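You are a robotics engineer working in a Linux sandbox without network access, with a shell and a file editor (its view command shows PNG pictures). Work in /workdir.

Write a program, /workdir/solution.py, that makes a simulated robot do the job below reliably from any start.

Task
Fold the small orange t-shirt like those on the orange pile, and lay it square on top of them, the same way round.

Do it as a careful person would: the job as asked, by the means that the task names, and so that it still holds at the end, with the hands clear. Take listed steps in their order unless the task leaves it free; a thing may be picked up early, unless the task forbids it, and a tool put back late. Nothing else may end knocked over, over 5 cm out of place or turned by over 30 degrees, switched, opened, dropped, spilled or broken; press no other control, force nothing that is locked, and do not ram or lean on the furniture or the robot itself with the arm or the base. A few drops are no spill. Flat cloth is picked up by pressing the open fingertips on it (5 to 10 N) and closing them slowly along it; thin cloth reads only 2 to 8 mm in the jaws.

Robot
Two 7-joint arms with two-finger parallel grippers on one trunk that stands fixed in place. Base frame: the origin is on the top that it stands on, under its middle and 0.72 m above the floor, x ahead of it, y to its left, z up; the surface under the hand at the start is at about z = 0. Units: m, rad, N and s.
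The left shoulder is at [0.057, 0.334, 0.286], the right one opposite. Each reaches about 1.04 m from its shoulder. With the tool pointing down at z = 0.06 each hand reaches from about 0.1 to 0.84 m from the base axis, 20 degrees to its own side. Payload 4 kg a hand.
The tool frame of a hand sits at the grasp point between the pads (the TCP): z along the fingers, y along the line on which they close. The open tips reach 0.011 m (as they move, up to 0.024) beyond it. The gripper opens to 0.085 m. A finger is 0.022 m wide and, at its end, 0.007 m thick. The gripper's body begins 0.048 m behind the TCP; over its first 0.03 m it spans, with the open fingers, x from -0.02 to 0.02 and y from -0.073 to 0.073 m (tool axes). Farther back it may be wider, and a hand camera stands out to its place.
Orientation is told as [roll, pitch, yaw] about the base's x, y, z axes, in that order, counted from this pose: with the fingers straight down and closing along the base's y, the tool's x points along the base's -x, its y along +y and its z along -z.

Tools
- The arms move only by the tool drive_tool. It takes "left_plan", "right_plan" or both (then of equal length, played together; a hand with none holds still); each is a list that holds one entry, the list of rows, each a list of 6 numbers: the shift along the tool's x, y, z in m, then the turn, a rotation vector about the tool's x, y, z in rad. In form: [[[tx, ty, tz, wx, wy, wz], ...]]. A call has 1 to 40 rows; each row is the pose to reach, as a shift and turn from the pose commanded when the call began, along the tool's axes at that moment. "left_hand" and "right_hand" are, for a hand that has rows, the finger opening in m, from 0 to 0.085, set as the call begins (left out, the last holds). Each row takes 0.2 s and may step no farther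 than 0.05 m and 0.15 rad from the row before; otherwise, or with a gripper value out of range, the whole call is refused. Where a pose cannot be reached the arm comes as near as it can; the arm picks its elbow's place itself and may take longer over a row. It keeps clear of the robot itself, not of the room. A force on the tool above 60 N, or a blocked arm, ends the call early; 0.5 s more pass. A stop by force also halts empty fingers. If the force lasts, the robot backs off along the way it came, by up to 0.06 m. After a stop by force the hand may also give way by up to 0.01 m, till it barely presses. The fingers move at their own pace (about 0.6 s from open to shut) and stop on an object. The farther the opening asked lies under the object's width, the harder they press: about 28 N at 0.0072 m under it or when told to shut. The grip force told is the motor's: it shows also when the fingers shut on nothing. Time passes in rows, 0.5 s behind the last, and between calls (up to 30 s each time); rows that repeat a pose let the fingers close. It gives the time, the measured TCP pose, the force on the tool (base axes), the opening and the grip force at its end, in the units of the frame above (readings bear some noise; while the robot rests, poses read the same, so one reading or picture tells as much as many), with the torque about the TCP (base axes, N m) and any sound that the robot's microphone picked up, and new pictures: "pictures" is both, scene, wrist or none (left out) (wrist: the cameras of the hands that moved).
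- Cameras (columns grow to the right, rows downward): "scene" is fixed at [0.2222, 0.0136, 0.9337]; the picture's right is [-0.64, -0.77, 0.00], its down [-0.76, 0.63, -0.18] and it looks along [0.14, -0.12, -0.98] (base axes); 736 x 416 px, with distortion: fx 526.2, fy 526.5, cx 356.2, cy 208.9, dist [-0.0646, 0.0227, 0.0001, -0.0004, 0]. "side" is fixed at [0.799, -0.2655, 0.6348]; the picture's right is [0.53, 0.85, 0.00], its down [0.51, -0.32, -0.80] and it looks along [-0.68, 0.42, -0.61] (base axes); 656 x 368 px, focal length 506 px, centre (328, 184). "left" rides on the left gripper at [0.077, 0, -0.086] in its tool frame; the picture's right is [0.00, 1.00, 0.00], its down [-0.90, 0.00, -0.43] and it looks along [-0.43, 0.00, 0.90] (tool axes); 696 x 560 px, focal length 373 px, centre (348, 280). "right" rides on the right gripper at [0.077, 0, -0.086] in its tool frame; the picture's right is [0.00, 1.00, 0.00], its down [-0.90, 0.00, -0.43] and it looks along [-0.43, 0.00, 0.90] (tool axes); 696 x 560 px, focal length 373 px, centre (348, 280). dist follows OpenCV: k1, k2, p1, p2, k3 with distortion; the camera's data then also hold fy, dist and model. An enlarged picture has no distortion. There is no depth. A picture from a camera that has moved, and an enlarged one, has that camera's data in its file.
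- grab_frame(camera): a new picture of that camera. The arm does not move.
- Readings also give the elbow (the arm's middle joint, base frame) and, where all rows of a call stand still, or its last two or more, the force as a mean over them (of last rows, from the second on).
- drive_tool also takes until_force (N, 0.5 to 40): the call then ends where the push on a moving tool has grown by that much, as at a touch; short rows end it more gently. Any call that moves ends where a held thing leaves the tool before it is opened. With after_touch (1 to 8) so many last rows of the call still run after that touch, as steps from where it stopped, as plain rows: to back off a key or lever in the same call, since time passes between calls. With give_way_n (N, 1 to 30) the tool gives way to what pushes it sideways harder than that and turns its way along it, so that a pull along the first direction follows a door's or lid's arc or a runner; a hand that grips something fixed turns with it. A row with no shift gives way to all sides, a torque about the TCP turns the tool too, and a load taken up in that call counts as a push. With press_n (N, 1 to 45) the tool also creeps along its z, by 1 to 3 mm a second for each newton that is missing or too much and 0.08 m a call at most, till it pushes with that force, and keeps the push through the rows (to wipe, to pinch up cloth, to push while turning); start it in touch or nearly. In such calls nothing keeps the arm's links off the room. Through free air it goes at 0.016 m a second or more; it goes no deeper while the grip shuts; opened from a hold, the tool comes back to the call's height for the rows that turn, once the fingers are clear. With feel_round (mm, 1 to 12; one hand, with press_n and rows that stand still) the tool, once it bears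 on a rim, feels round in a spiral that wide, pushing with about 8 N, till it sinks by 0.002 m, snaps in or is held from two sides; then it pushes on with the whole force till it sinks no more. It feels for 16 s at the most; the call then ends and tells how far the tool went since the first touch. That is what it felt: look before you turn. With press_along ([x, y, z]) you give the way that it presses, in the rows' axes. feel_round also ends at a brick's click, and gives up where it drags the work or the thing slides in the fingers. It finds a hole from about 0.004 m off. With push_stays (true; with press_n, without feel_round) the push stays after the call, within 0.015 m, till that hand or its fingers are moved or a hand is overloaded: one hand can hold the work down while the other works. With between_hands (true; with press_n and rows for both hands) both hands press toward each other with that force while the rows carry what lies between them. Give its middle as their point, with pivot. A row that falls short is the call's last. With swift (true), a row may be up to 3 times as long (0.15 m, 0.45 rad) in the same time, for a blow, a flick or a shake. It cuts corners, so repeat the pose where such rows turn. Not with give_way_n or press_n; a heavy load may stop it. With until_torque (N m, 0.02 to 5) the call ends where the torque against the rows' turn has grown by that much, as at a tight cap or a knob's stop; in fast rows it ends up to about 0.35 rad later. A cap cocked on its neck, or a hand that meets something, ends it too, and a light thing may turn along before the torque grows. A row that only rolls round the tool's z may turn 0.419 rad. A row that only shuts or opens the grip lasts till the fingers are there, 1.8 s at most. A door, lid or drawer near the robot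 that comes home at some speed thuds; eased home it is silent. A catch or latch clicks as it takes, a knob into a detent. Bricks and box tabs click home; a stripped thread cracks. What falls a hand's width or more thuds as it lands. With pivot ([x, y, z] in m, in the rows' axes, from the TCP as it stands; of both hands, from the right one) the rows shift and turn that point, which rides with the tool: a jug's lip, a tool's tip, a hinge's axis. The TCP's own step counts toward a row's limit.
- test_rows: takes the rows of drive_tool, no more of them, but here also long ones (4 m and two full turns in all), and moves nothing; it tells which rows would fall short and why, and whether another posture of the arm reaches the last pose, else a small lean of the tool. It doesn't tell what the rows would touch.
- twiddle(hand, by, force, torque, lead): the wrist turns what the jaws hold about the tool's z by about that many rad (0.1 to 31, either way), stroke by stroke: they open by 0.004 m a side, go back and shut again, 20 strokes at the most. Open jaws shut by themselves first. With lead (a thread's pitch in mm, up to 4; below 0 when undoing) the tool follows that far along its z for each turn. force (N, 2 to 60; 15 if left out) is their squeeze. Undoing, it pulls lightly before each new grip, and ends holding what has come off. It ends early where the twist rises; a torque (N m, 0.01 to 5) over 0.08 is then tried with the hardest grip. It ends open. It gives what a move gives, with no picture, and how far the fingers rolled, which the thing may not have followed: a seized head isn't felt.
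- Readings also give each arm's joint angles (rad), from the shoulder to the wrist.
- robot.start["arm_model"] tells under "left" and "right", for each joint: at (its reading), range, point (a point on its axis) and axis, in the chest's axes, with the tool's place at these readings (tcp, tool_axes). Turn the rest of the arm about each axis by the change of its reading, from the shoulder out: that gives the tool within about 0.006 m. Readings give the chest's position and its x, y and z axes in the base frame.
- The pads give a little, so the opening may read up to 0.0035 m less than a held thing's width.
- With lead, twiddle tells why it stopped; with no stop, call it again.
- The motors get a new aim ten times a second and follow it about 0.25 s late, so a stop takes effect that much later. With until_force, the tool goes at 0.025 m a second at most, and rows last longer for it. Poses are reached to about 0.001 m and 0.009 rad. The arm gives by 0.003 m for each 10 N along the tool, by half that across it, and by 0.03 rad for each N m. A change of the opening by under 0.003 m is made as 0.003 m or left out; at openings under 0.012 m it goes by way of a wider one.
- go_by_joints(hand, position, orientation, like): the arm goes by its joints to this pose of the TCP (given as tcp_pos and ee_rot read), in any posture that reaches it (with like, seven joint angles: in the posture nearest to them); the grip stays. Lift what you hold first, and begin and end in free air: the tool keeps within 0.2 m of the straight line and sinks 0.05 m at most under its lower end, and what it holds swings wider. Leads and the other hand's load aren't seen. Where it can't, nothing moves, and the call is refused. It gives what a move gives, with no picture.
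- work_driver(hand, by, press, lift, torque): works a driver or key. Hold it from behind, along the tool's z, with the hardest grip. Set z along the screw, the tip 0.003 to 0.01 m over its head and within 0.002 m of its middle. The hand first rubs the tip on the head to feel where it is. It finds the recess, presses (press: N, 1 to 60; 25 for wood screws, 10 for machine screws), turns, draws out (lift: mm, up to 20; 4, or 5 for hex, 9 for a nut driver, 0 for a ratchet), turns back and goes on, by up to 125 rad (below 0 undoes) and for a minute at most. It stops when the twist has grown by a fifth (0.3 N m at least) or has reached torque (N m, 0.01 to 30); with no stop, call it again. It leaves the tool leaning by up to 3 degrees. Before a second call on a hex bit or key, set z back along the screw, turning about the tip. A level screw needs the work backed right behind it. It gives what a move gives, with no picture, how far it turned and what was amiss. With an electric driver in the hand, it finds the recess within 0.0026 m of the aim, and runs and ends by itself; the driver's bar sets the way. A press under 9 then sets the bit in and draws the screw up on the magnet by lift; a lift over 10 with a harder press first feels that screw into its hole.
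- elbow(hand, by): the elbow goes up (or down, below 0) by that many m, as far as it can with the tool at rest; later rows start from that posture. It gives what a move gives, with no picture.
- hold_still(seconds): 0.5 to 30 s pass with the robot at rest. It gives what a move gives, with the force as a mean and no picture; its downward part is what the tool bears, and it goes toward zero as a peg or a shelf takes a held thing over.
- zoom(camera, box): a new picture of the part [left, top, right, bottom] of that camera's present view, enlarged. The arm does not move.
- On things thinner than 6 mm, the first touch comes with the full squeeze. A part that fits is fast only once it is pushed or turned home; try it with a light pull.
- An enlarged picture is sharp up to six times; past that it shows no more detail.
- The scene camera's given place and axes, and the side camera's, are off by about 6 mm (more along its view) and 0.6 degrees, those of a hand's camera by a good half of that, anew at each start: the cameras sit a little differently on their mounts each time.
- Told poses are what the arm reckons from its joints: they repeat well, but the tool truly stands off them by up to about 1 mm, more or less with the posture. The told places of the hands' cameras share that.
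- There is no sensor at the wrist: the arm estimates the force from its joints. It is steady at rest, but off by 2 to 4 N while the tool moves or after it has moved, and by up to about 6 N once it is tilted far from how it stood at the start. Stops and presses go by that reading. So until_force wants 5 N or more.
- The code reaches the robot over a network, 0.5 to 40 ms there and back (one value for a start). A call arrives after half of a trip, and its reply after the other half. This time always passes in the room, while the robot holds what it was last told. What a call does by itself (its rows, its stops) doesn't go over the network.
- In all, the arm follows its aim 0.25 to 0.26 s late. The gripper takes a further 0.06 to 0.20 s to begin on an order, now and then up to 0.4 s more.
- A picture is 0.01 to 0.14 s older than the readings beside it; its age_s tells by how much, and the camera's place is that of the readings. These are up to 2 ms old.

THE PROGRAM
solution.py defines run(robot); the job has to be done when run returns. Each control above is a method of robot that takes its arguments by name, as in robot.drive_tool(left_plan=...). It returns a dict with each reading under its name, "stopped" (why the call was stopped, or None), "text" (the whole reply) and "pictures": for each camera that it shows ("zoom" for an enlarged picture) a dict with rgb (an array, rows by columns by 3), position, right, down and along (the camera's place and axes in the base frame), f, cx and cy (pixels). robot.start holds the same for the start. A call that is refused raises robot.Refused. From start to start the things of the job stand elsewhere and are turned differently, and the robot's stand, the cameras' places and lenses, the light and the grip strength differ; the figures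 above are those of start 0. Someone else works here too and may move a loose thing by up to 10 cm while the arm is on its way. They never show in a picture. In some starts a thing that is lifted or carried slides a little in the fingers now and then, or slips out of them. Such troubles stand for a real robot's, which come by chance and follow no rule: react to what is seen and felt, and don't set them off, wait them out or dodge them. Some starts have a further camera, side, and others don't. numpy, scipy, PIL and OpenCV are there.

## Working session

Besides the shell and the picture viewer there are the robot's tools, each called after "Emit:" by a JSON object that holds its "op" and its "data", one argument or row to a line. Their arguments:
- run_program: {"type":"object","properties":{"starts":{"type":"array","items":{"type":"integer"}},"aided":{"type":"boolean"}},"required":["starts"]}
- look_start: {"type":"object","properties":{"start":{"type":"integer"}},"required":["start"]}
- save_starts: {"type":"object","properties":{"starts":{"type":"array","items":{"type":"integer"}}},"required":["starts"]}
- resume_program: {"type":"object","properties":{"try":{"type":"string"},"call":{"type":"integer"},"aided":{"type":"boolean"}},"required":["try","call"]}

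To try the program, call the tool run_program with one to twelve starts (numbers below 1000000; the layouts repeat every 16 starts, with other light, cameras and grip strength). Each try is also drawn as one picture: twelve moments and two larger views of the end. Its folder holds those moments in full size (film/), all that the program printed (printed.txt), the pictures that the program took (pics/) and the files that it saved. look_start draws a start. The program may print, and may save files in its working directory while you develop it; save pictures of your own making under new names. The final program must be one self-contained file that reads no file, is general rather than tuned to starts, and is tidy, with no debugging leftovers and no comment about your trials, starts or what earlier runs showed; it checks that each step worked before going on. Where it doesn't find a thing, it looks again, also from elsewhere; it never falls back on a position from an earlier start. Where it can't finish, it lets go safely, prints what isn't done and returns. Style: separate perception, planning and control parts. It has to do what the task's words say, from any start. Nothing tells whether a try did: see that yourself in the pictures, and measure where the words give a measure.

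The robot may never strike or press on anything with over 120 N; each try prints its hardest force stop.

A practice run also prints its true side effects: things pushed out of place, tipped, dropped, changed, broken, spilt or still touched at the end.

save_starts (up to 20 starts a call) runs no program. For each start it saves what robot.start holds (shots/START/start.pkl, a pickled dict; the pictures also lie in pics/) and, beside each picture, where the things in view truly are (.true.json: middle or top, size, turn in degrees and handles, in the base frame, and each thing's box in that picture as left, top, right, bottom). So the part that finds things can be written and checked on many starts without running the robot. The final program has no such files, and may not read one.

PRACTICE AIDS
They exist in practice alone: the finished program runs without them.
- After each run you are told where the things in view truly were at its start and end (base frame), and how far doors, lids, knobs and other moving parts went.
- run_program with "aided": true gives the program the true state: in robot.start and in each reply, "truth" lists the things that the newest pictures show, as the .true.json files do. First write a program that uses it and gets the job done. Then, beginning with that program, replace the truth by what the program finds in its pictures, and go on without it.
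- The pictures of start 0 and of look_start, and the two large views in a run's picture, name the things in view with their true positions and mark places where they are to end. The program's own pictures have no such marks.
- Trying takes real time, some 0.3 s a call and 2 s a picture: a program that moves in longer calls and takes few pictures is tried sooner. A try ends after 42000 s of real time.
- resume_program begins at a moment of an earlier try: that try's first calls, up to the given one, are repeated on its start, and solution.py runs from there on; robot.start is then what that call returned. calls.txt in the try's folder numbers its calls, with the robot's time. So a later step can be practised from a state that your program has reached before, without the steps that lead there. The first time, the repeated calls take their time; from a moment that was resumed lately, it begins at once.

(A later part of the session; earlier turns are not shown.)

View /workdir/m.png

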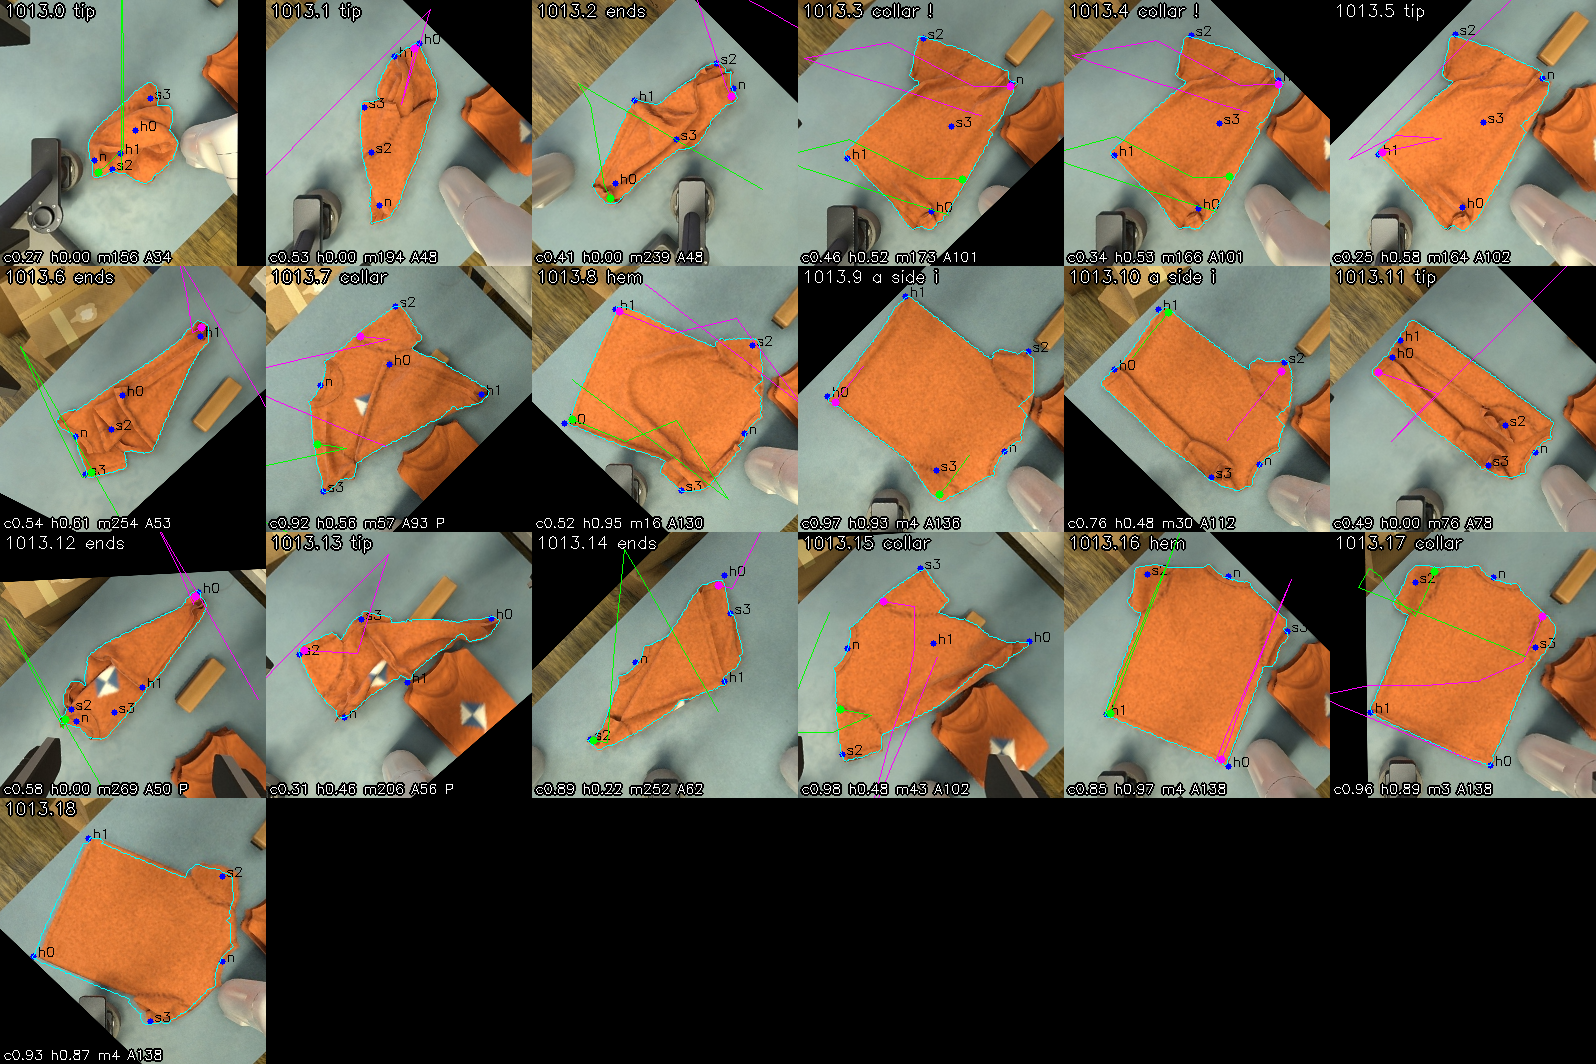

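```bash
cd /workdir/dev; export OMP_NUM_THREADS=1 OPENBLAS_NUM_THREADS=1; cat t34.py t49.py; cat s3_arm.py
```

```text
"""t34.py dir step: why first_fold refuses"""
from t33 import *
from show import steps
class R: pass
def job_from(d,k):
    S,L=steps(d); s=S[k]; r=R(); r.start={**[e for e in L if e['kind']=='start'][0]['r'],'pictures':{}}; job=Job(r)
    job.table.update(np.where(np.unpackbits(s['free'])[:650*900].reshape(650,900)>0,TABLE,THING))
    e=[e for e in L if e['kind']=='pile' and e['box']][0]; from types import SimpleNamespace as NS
    job.pile=NS(top=e['top'],print_at=e['print_at'],box=Box(Shape(e['outline']),e['box'][1])); job.find_pile=lambda:None
    job.hands.reading=[e for e in L if e['kind']=='call' and e['n']<=s['n']][-1]['r']; job.angle=s['angle']
    return job,s
if __name__=='__main__':
  for k in map(int,sys.argv[2:]):
    job,s=job_from(sys.argv[1],k); best=job.planner.best
    def spy(c,j,l):
        p=best(c,j,l); print('  plan',p and round(p.cost,1))
        if not p: [why(job.planner,x.routes,j) for x in c]
        return p
    job.planner.best=spy
    sh=Shape(s['outline']); f,m=body_frame(sh,(find_collar(sh),find_hem(sh))); print(k,'misfit %.3f'%m,f and (f.origin.round(2),np.degrees(f.angle).round()))
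    if f and m<0.025: [job.folder.side_of(sh,f,k,False) for k in (1,-1)]; print('cost',job.folder.cost(f))
"""t49.py batch starts: replans the logged steps with the present code"""
from t34 import *
from types import SimpleNamespace as NS
def replay(d,only=None,verbose=False):
    S,L=steps(d); sites=[]; out=[]; holds=[]; ends=[]; folded=[]
    for k,s in enumerate(S):
        if 'short' not in s or s['short'] in('relay','off'): continue
        if only is None or k in only:
            job,_=job_from(d,k); job.sites=sites; job.holds=list(holds); job.last_ends=ends; job.folded=list(folded); t=time.time()
            if verbose:
                best=job.planner.best
                def spy(c,j,l):
                    p=best(c,j,l); print('  plan',p and round(p.cost,1),len(c))
                    if not p: [(print('   cand %.1f'%x.cost),why(job.planner,x.routes,j)) for x in sorted(c,key=lambda x:x.cost)[:2]]
                    return p
                job.planner.best=spy
            try: st=job.next_step(NS(shape=Shape(s['outline']),print_at=s['print_at'],whole=True)); new=f"{st.detail if st.name==LAY_OUT else st.name[5:9]} {st.plan.cost:.0f}"
            except Setback as e: new='NONE'; st=None
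            sites=job.sites; out.append(f"{k}:{s['short'].replace('fold ','')[:6]} {s['cost']:.0f}>{new}")
            if st and st.name==FOLD_SIDE: folded=job.folded+[st.detail]
        if s['name']==LAY_OUT and 'calls' in s and any(c['args'].get('left_hand')==0 or c['args'].get('right_hand')==0 for c in s['calls']): holds.append(s['short']); ends=[r[-1,:2] for r in s['routes'].values()]
    print(d[-2:],' | '.join(out),'|| sites',*[f"{np.degrees(s.frame.angle):.0f}°{np.round(s.frame.origin,2)} {s.cost:.1f};" for s in sorted(sites,key=lambda s:s.cost)[:2]],len(sites),flush=True)
if __name__=='__main__':
    for n in sys.argv[2:]:
        n,*ks=n.split('.'); replay(f'../runs/{sys.argv[1]}_start{n}',list(map(int,ks)) or None,bool(ks))

# =========================================================================== planning: the arms

HAND_BALLS = (((0, 0, -0.24), 0.05), ((0, 0, -0.17), 0.05), ((0, 0, -0.11), 0.048), ((0, 0.035, -0.06), 0.032),
              ((0, -0.035, -0.06), 0.032), ((0, 0, 0), 0.022), ((0.077, 0, -0.095), 0.035),
              ((0.06, 0.025, -0.16), 0.035), ((0.06, -0.025, -0.16), 0.035))
POST_BALLS = [((0, 0, 0.02), 0.055), ((0.035, 0, 0.075), 0.045), ((-0.03, 0, 0.075), 0.05)] + [
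    ((-0.25 * z, 0, z), 0.035) for z in np.arange(0.12, 0.9, 0.05)]


class Arm:
    """Kinematics of one arm, for many postures at once."""

    def __init__(self, start, hand):
        model = start["arm_model"][hand]
        chest, axes = np.array(start["chest position"]), np.array(start["chest axes"])
        self.zero, self.limits = np.array(model["at"]), np.array(model["range"])
        self.points = np.array(model["point"]) @ axes + chest
        self.axes = np.array([unit(a) for a in np.array(model["axis"]) @ axes])
        self.tcp = np.array(model["tcp"]) @ axes + chest
        self.tool = (np.array(model["tool_axes"]) @ axes).T
        self.cross = np.array([np.cross(np.eye(3), a) for a in self.axes])
        self.shoulder = self.points[1]
        self.side = np.sign(self.shoulder[1])

    def forward(self, q):
        """TCP, tool axes, joint points and joint axes."""
        turn, shift = np.broadcast_to(np.eye(3), (len(q), 3, 3)), np.zeros((len(q), 3))
        points, axes = [], []
        for i in range(7):
            point = turn @ self.points[i] + shift
            points.append(point)
            axes.append(turn @ self.axes[i])
            d = (q[:, i] - self.zero[i])[:, None, None]
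            turn = turn @ (np.eye(3) + np.sin(d) * self.cross[i] + (1 - np.cos(d)) * (self.cross[i] @ self.cross[i]))
            shift = point - turn @ self.points[i]
        return turn @ self.tcp + shift, turn @ self.tool, np.stack(points, 1), np.stack(axes, 1)

    def solve(self, q, tcp, tool, rounds):
        """Least joint steps toward a pose, within the limits; gives the postures and their misses."""
        low, high = self.limits[:, 0] + 0.02, self.limits[:, 1] - 0.02
        for k in range(rounds + 1):
            place, now, points, axes = self.forward(q)
            error = np.hstack([tcp - place, Rotation.from_matrix(tool @ now.transpose(0, 2, 1)).as_rotvec()])
            miss = norm(error[:, :3]) + 0.2 * norm(error[:, 3:])
            if k == rounds:
                return q, miss
            jacobian = np.concatenate([np.cross(axes, place[:, None] - points), axes], 2)
            for _ in range(2):
                square = jacobian.transpose(0, 2, 1) @ jacobian + 1e-4 * np.eye(6)
                step = (jacobian @ np.linalg.solve(square, error[..., None]))[..., 0]
                stuck = ((q <= low) & (step < 0)) | ((q >= high) & (step > 0))
                if not stuck.any():
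                    break
                jacobian = jacobian * ~stuck[..., None]
            step /= np.maximum(1, np.abs(step).max(1, keepdims=True) / 0.6)
            q = np.clip(q + step, low, high)

    def postures(self, way):
        """Different elbow-up postures that reach a pose."""
        tcp, tool = tool_poses([way])
        bearing = -self.side * angle_of(tcp[0] - self.shoulder)
        seeds = np.array([[bearing + 1.2 * swing, 0.5, swing, 1.7, -0.4 * swing, 1.1, roll]
                          for swing in (-1.7, -1.2, -0.8, -0.4, 0.0, 0.5, 1.0) for roll in (-2.2, 0.0, 2.2)])
        seeds[:, 0] = wrap(seeds[:, 0])
        q, miss = self.solve(np.clip(seeds, *self.limits.T), tcp, tool, 16)
        q = q[miss < 0.002]
        return q[np.unique(np.round(q / 0.3), axis=0, return_index=True)[1]]

    def follow(self, q, rows):
        """Postures along the rows (posture, row, joint) and a cost that grows near the limits."""
        track, worst = [], np.zeros(len(q))
        for tcp, tool in zip(*tool_poses(rows)):
            new, miss = self.solve(q, tcp, tool, 2)
            worst = np.maximum(worst, miss + 0.02 * excess(np.abs(new - q).max(1), 0.45))
            track.append(new)
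            q = new
        track = np.stack(track, 1)
        room = np.minimum(track - self.limits[:, 0], self.limits[:, 1] - track).min(1)
        return track, 13 * (excess(0.3, room) ** 2).sum(1) + 1000 * excess(worst, 0.002)

    def leans(self, tip, leans):
        """A rough cost of reaching a point with each of these leans, and points along the arm (lean, point, 3)."""
        upper, fore = norm(self.points[3] - self.shoulder), norm(self.points[5] - self.points[3])
        angle = norm(leans)[:, None]
        fingers = np.hstack([leans * np.sinc(angle / np.pi), -np.cos(angle)])
        wrist = tip - (norm(self.tcp - self.points[5]) + TIP) * fingers
        reach = norm(wrist - self.shoulder)[:, None]
        out = (wrist - self.shoulder) / reach
        up = [0.0, 0.0, 1.0] - out[:, 2:] * out
        along = np.minimum(upper, (upper ** 2 + reach ** 2 - fore ** 2) / (2 * reach))
        elbow = self.shoulder + along * out + np.sqrt(excess(upper ** 2, along ** 2)) * up / norm(up)[:, None]
        bend = np.arccos(np.clip(((wrist - elbow) * fingers).sum(1) / norm(wrist - elbow), -1, 1))
        strain = (excess(reach[:, 0], 0.69) + excess(0.275, reach[:, 0]) + 0.3 * excess(bend, 1.75)
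                  + excess(0.08, norm((wrist - self.shoulder)[:, :2])))
        points = [tip - 0.12 * fingers, tip - 0.22 * fingers] + [wrist + s * (elbow - wrist) for s in (0, 0.3, 0.6, 1)]
        return 60 * strain + 2 * angle[:, 0] + 2 * angle[:, 0] ** 2, np.stack(points, 1)

    def body(self, q):
        """Balls that cover the arm and its hand: centres (..., ball, 3) and radii."""
        tcp, tool, points, _ = self.forward(q.reshape(-1, 7))
        shoulder, elbow, wrist = points[:, 1], points[:, 3], points[:, 5]
        balls = [(shoulder + s * (elbow - shoulder), 0.055) for s in (0.3, 0.55, 0.8, 1.0)]
        balls += [(elbow + s * (wrist - elbow), 0.052) for s in (0.25, 0.5, 0.75, 1.0)]
        balls += [(tcp + tool @ np.array(offset), radius) for offset, radius in HAND_BALLS]
        centres = np.stack([b[0] for b in balls], 1)
        return centres.reshape(q.shape[:-1] + centres.shape[1:]), np.array([b[1] for b in balls])


HOVER = 0.15         # the height from which a hand comes down on cloth
APART = 0.26         # how far apart the hands are where each can move by its joints
OPEN, LOOSE = 0.085, 0.024       # the fingers' opening for looking and for letting go
EASY, SNUG, TIGHT = 10.0, 13.0, 16.0     # limits for the cost of a plan
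# How cloth is pinched at an edge: the opening, how far inside the edge its middle lies, the tilt that brings the outer
# finger down beside a thick edge, and the least that the jaws must then hold.
Grip = namedtuple("Grip", "bite inset tilt least")
THIN, THICK = Grip(0.032, 0.008, 0.0, 0.001), Grip(0.04, 0.013, 0.1, 0.0036)
THING_HEIGHT = 0.05  # how high the other things on the table are taken to be
LOW_BALLS = np.array([(0, 0.024, 0, 0.016), (0, -0.024, 0, 0.016), (0, 0.035, -0.06, 0.028), (0, -0.035, -0.06, 0.028),
                      (0.077, 0, -0.095, 0.03)])
LEANS = disc(1.05, 0.06)
GAZE = unit([-0.19, 0.0, 0.98])      # the middle of what a hand's camera sees past the fingers, in tool axes
EYE, EYE_AXES = np.array([0.077, 0.0, -0.086]), np.array([[0.0, 1.0, 0.0], [-0.9, 0.0, -0.43], [-0.43, 0.0, 0.9]])


def least_gap(centres, radii, other_centres, other_radii):
    """The least gap between two sets of balls at each moment."""
    return (norm(centres[..., :, None, :] - other_centres[..., None, :, :])
            - radii[:, None] - other_radii).min((-1, -2))


def crowding(gap):
    return (excess(0.025, gap) / 0.012) ** 2 + 1500 * excess(-0.003, gap)


# Routes by hand from a pinch to a release, with their cost and, if any, a function for the cost of later steps.
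Candidate = namedtuple("Candidate", "cost routes sequel", defaults=[None])


class Plan:
    """Routes for the hands, and the postures in which to begin them. Each route runs: clear of the other hand,
    over the spot, pinch, ..., release, off the cloth, up, clear of the other hand."""

    def __init__(self, cost, routes, postures):
        self.cost, self.postures, self.grip = cost, postures, THIN
        self.approach, self.over, self.pinch, self.release = (
            {hand: route[k] for hand, route in routes.items()} for k in (0, 1, 2, -4))
        self.carry = {hand: route[3:-3] for hand, route in routes.items()}
        self.retreat = {hand: route[-3:] for hand, route in routes.items()}


class Planner:
    """Finds postures and leans with which the arms can follow routes and keep clear of the robot."""

    def __init__(self, start, table):
        self.table = table
        self.arms = {hand: Arm(start, hand) for hand in HANDS}
        self.barred = {hand: [] for hand in HANDS}       # places that a hand has failed to reach
        fixed = POST_BALLS + [(at_height(arm.shoulder, z), 0.055) for arm in self.arms.values()
                              for z in (0.03, 0.09, 0.15, 0.21, 0.27)]
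        self.fixed = np.array([ball[0] for ball in fixed], float), np.array([ball[1] for ball in fixed])

    def balls(self, joints, openings):
        """Balls that cover all of the robot that can get into a picture."""
        parts = [self.fixed]
        for hand, arm in self.arms.items():
            centres, radii = arm.body(joints[hand])
            tcp, tool = arm.forward(joints[hand][None])[:2]
            fingers = np.array([(0, side * (openings[hand] / 2 + out), z, radius) for side in (-1, 1) for out, z, radius
                                in ((0.004, 0.008, 0.016), (0.006, -0.006, 0.017), (0.008, -0.022, 0.02))])
            solid = radii > 0.025
            parts += [(centres[solid], radii[solid]), (tcp[0] + fingers[:, :3] @ tool[0].T, fingers[:, 3])]
        return np.vstack([part[0] for part in parts]), np.concatenate([part[1] for part in parts])

    def beside_robot(self, points):
        """How far points of the table lie from the robot's fixed parts."""
        low = self.fixed[0][:, 2] < 0.3
        return (norm(points[..., None, :2] - self.fixed[0][low, :2]) - self.fixed[1][low]).min(-1)

    def strain(self, hand, points):
        """A rough cost of pinching cloth at these points."""
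        away = norm(points - self.arms[hand].shoulder[:2])
        return ((excess(0.26, away) / 0.05) ** 2 + (excess(away, 0.68) / 0.07) ** 2
                + (excess(0.135, norm(points - [0.03, 0.0])) / 0.02) ** 2 + (excess(0.0, points[..., 0]) / 0.05) ** 2)

    def pair_strain(self, left, right):
        crossed = excess(right[..., 1] - left[..., 1], 0) / (0.3 * norm(left - right))
        return self.strain("left", left) + self.strain("right", right) + crossed ** 2

    def posture_cost(self, hand, track):
        """Cost of the arm's nearness to the robot's fixed parts, the table and barred places; and its balls."""
        centres, radii = self.arms[hand].body(track)
        gap = least_gap(centres[..., 2:, :], radii[2:], *self.fixed).min(1)
        low = excess(0.45, centres[..., 3, 2].min(1)) + excess(0.18, centres[..., 7, 2].min(1))
        barred = sum(norm(centres - place).min((1, 2)) < 0.06 for place in self.barred[hand][-5:])
        return crowding(gap) + 10 * low + 2 * barred, centres, radii

    def clutter(self, rows):
        """Cost of the hand's nearness to other things and to the table's edge, where it is down at the table."""
        rows = [way for way in rows if way.tip[2] < 0.028]
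        if not rows:
            return 0.0
        tcp, tool = tool_poses(rows)
        centres = tcp[:, None] + LOW_BALLS[:, :3] @ tool.transpose(0, 2, 1)
        gap = np.maximum(centres[..., 2] - THING_HEIGHT, self.table.clearance(centres[..., :2])) - LOW_BALLS[:, 3]
        room = self.table.room(np.array([way.tip[:2] for way in rows]))
        short = np.array([excess(0.005, gap.min()), excess(0.022, room.min())])
        return ((short / 0.004) ** 2 + 1500 * excess(short, 0.009)).sum()

    def options(self, hand, rows, now, limit):
        """The best few ways to follow rows, with the hand either way round: (cost, flip, posture, balls)."""
        arm, found = self.arms[hand], []
        for flip in (0.0, np.pi):
            flipped = [way.but(yaw=way.yaw + flip) for way in rows]
            clutter = self.clutter(flipped)
            postures = arm.postures(flipped[0]) if clutter < limit else []
            if len(postures):
                track, cost = arm.follow(postures, flipped)
                extra, centres, radii = self.posture_cost(hand, track[:, ::2])
                cost += extra + clutter + 0.05 * np.abs(postures - now).max(1)
                found += [(cost[i], flip, postures[i], (centres[i], radii)) for i in np.argsort(cost)[:6]]
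        return [option for option in found if option[0] < limit]

    def shortlist(self, hand, way, pinching=False):
        """The leans that best bring a pose into reach, their rough costs, and points along the arm for each.
        For a pinch, both fingers stay level."""
        leans = np.outer(np.arange(-10, 11) * 0.06, heading(way.yaw)) if pinching else LEANS
        cost, points = self.arms[hand].leans(way.tip, leans)
        few = np.argsort(cost)[:70]
        return leans[few], cost[few] + crowding(least_gap(points[few], np.full(6, 0.05), *self.fixed)), points[few]

    def leaning(self, ways, pinching=False, margin=0.015):
        """Poses for one or both hands with the least leans that bring them into reach and keep the arms apart."""
        shortlists = [self.shortlist(hand, way, pinching) for hand, way in ways.items()]
        if len(ways) == 1 or norm(ways["left"].tip - ways["right"].tip) > 0.45:
            picks = [np.argmin(cost) for _, cost, _ in shortlists]
        else:
            (_, cost_a, points_a), (_, cost_b, points_b) = shortlists
            gap = least_gap(points_a[:, None], np.full(6, 0.055), points_b[None], np.full(6, 0.055))
            picks = np.unravel_index(np.argmin(cost_a[:, None] + cost_b + crowding(gap - margin)), gap.shape)
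        return {hand: way.but(lean=leans[pick] + pinching * way.lean)
                for (hand, way), (leans, _, _), pick in zip(ways.items(), shortlists, picks)}

    def parting(self, hand, way, other):
        """Poses to which a hand can draw away from the other one, each with a rough cost."""
        away = angle_of(way.tip - other.tip)
        moves = [np.zeros(2)] + [far * heading(away + turn) for far in (0.08, 0.16) for turn in (-0.8, 0.0, 0.8)]
        ways = [way.but(xy=way.tip[:2] + move) for move in moves]
        return [(self.shortlist(hand, way)[1].min() + 20 * excess(0.08, self.beside_robot(way.tip)) + 10 * move @ move, way)
                for way, move in zip(ways, moves)]

    def rising(self, ways):
        """The poses over the hands' places: straight above them, and from there clear of each other."""
        above = {hand: way.but(z=HOVER + excess(way.tip[2], 0.03)) for hand, way in ways.items()}
        if len(ways) == 1 or norm(ways["left"].tip - ways["right"].tip) > APART:
            return [above, above]
        pairs = itertools.product(*(self.parting(hand, way, above[OTHER[hand]]) for hand, way in above.items()))
        pair = min(pairs, key=lambda pair: pair[0][0] + pair[1][0] + 60 * excess(APART, norm(pair[0][1].tip - pair[1][1].tip)))
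        return [above, self.leaning({hand: way for hand, (_, way) in zip(above, pair)})]

    def plan(self, routes, joints, limit, margin=0.015):
        """The plan for these routes, or None. If the arms crowd each other, they are leant farther apart."""
        stations = [self.leaning(dict(zip(routes, ways)), k == 0, margin) for k, ways in enumerate(zip(*routes.values()))]
        stations = self.rising(stations[0])[::-1] + stations + self.rising(stations[-1])
        leant = {hand: [station[hand] for station in stations] for hand in routes}
        rows, choices = in_rows({hand: route[:1] + route for hand, route in leant.items()}), []
        tips = [np.array([way.tip for way in ways]) for ways in rows.values()]
        snag = (excess(0.035, self.beside_robot(np.linspace(tips[0], tips[-1], 7)).min()) / 0.025) ** 2
        for hand in HANDS:
            if hand in rows:
                choices.append(self.options(hand, rows[hand], joints[hand], limit))
            else:
                posture = self.parked(hand, joints)[1]
                choices.append([(0.0, 0.0, posture, self.arms[hand].body(posture))])
            if not choices[-1]:
                return None
        cost, pair = min(((a[0] + b[0] + crowding(least_gap(*a[3], *b[3]).min()), (a, b))
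                          for a, b in itertools.product(*choices)), key=lambda choice: choice[0])
        chosen = dict(zip(HANDS, pair))
        cost += snag + sum(2 * norm(route[2].lean) for route in leant.values())
        turned = {hand: [way.but(yaw=way.yaw + chosen[hand][1]) for way in route] for hand, route in leant.items()}
        plans = [Plan(cost, turned, {hand: chosen[hand][2] for hand in HANDS})] * int(cost < limit)
        if len(routes) == 2 and margin < 0.09 and -0.04 < least_gap(*pair[0][3], *pair[1][3]).min() < 0.008:
            plans += filter(None, [self.plan(routes, joints, limit, margin + 0.04)])
        return min(plans, key=lambda plan: plan.cost, default=None)

    def best(self, candidates, joints, limit):
        """The best plan among candidates, or None if none costs less than the limit."""
        best, found = None, 0
        for candidate in sorted(candidates, key=lambda candidate: candidate.cost)[:50]:
            if best and (candidate.cost + 0.4 > best.cost or found > 9):
                break
            plan = self.plan(candidate.routes, joints, limit)
            if plan:
                found += 1
                plan.cost += candidate.cost
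                if candidate.sequel and (best is None or plan.cost < best.cost):
                    plan.cost += candidate.sequel()
                best = plan if best is None or plan.cost < best.cost else best
        return best

    def nearest(self, hand, way, now):
        """The best posture for one pose: (cost, posture)."""
        arm = self.arms[hand]
        postures = arm.postures(way)
        if not len(postures):
            return np.inf, now
        cost = (arm.follow(postures, [way])[1] + self.posture_cost(hand, postures[:, None])[0]
                + 0.1 * np.abs(postures - now).max(1) + 0.02 * np.abs(postures - now).sum(1))
        return cost.min(), postures[np.argmin(cost)]

    def parked(self, hand, joints):
        """A pose out of the other hand's way, and its posture."""
        arm = self.arms[hand]
        spot = arm.shoulder[:2] + [0.29, 0.12 * arm.side]
        tcp, tool = arm.forward(joints[hand][None])[:2]
        now = Way.of_tool(tcp[0], tool[0])
        if norm(now.tip - at_height(spot, 0.28)) < 0.03:
            return now, joints[hand]
        ways = [Way(spot, 0.28, now.yaw + turn) for turn in (0.0, -1.2, 1.2)]
        costs, postures = zip(*[self.nearest(hand, way, joints[hand]) for way in ways])
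        return ways[np.argmin(costs)], postures[np.argmin(costs)]

    def glide(self, hand, start, goal, joints, like):
        """The route between two poses that best keeps clear of the robot and ends near this posture; and the posture
        at its end."""
        arm, other, found = self.arms[hand], self.arms[OTHER[hand]].body(joints[OTHER[hand]]), []
        for ahead, up, turns in itertools.product((0.0, 0.12, 0.25), (0.0, 0.1), (-1, 0, 1)):
            end = goal.but(yaw=start.yaw + wrap(goal.yaw - start.yaw) + 2 * np.pi * turns)
            via = start.toward(end, 0.5)
            route = [self.leaning({hand: via.but(xy=via.tip[:2] + [ahead, 0], z=via.tip[2] + up)})[hand], end]
            (track,), (cost,) = arm.follow(joints[hand][None], in_rows({hand: [start] + route})[hand])
            centres, radii = arm.body(track)
            gaps = np.array([least_gap(centres[:, 2:], radii[2:], *self.fixed), least_gap(centres, radii, *other)])
            cost += crowding(gaps - 0.015).mean() + np.abs(track[-1] - like).max() + ahead + up
            found.append((cost, route, track[-1]))
        return min(found, key=lambda choice: choice[0])[1:]

    def viewpoint(self, wanted, height, joints, not_from=()):
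        """The hand that can best look at these points of the table, and goals (pose, posture) for both hands."""
        spot, found = (wanted.min(0) + wanted.max(0)) / 2, []
        rest = {hand: self.parked(hand, joints) for hand in HANDS}
        for hand, yaw in itertools.product(HANDS, np.arange(8) * np.pi / 4):
            way = Way(spot, height, yaw)
            for _ in range(8):
                way = self.leaning({hand: way})[hand]
                (tcp,), (tool,) = tool_poses([way])
                eye, gaze = tcp + tool @ EYE, tool @ GAZE
                miss = spot - (eye - gaze * eye[2] / min(gaze[2], -0.3))[:2]
                way = way.but(xy=way.tip[:2] + 0.5 * miss)
            cost, posture = self.nearest(hand, way, joints[hand])
            goals = {**rest, hand: (way, posture)}
            postures = {name: goal[1] for name, goal in goals.items()}
            rays = at_height(wanted, 0.0) - eye
            x, y, z = EYE_AXES @ tool.T @ rays.T
            lost = (np.abs(x) > 0.88 * z) | (y < -0.72 * z) | (y > 0.7 * z) | behind_balls(
                eye, rays / norm(rays)[:, None], *self.balls(postures, dict.fromkeys(HANDS, OPEN)))
            gap = least_gap(*self.arms["left"].body(postures["left"]), *self.arms["right"].body(postures["right"]))
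            cost += 15 * lost.mean() + 4 * (norm(eye[:2] - spot) / eye[2]) ** 2 + crowding(gap)
            found.append((cost + sum(20 * excess(0.15, norm(eye - used)) for used in not_from), hand, goals))
        return min(found, key=lambda choice: choice[0])[1:]

    def sequence(self, goals, joints):
        """Moves (hand, pose, posture) that bring both arms to their goals and keep them clear of each other."""
        aside = {hand: self.parked(hand, joints) for hand in HANDS}
        found = []
        for parked in ((), HANDS[:1], HANDS[1:], HANDS, HANDS[::-1]):
            for order in (HANDS, HANDS[::-1]):
                moves = [(hand, *aside[hand]) for hand in parked] + [(hand, *goals[hand]) for hand in order]
                now, gap = dict(joints), 0.02
                for hand, _, posture in moves:
                    track = now[hand] + np.linspace(0, 1, 20)[2:, None] * (posture - now[hand])
                    other = self.arms[OTHER[hand]].body(now[OTHER[hand]])
                    gap = min(gap, least_gap(*self.arms[hand].body(track), *other).min())
                    now[hand] = posture
                found.append((0.003 * len(parked) - gap, moves))
        return min(found, key=lambda choice: choice[0])[1]
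```

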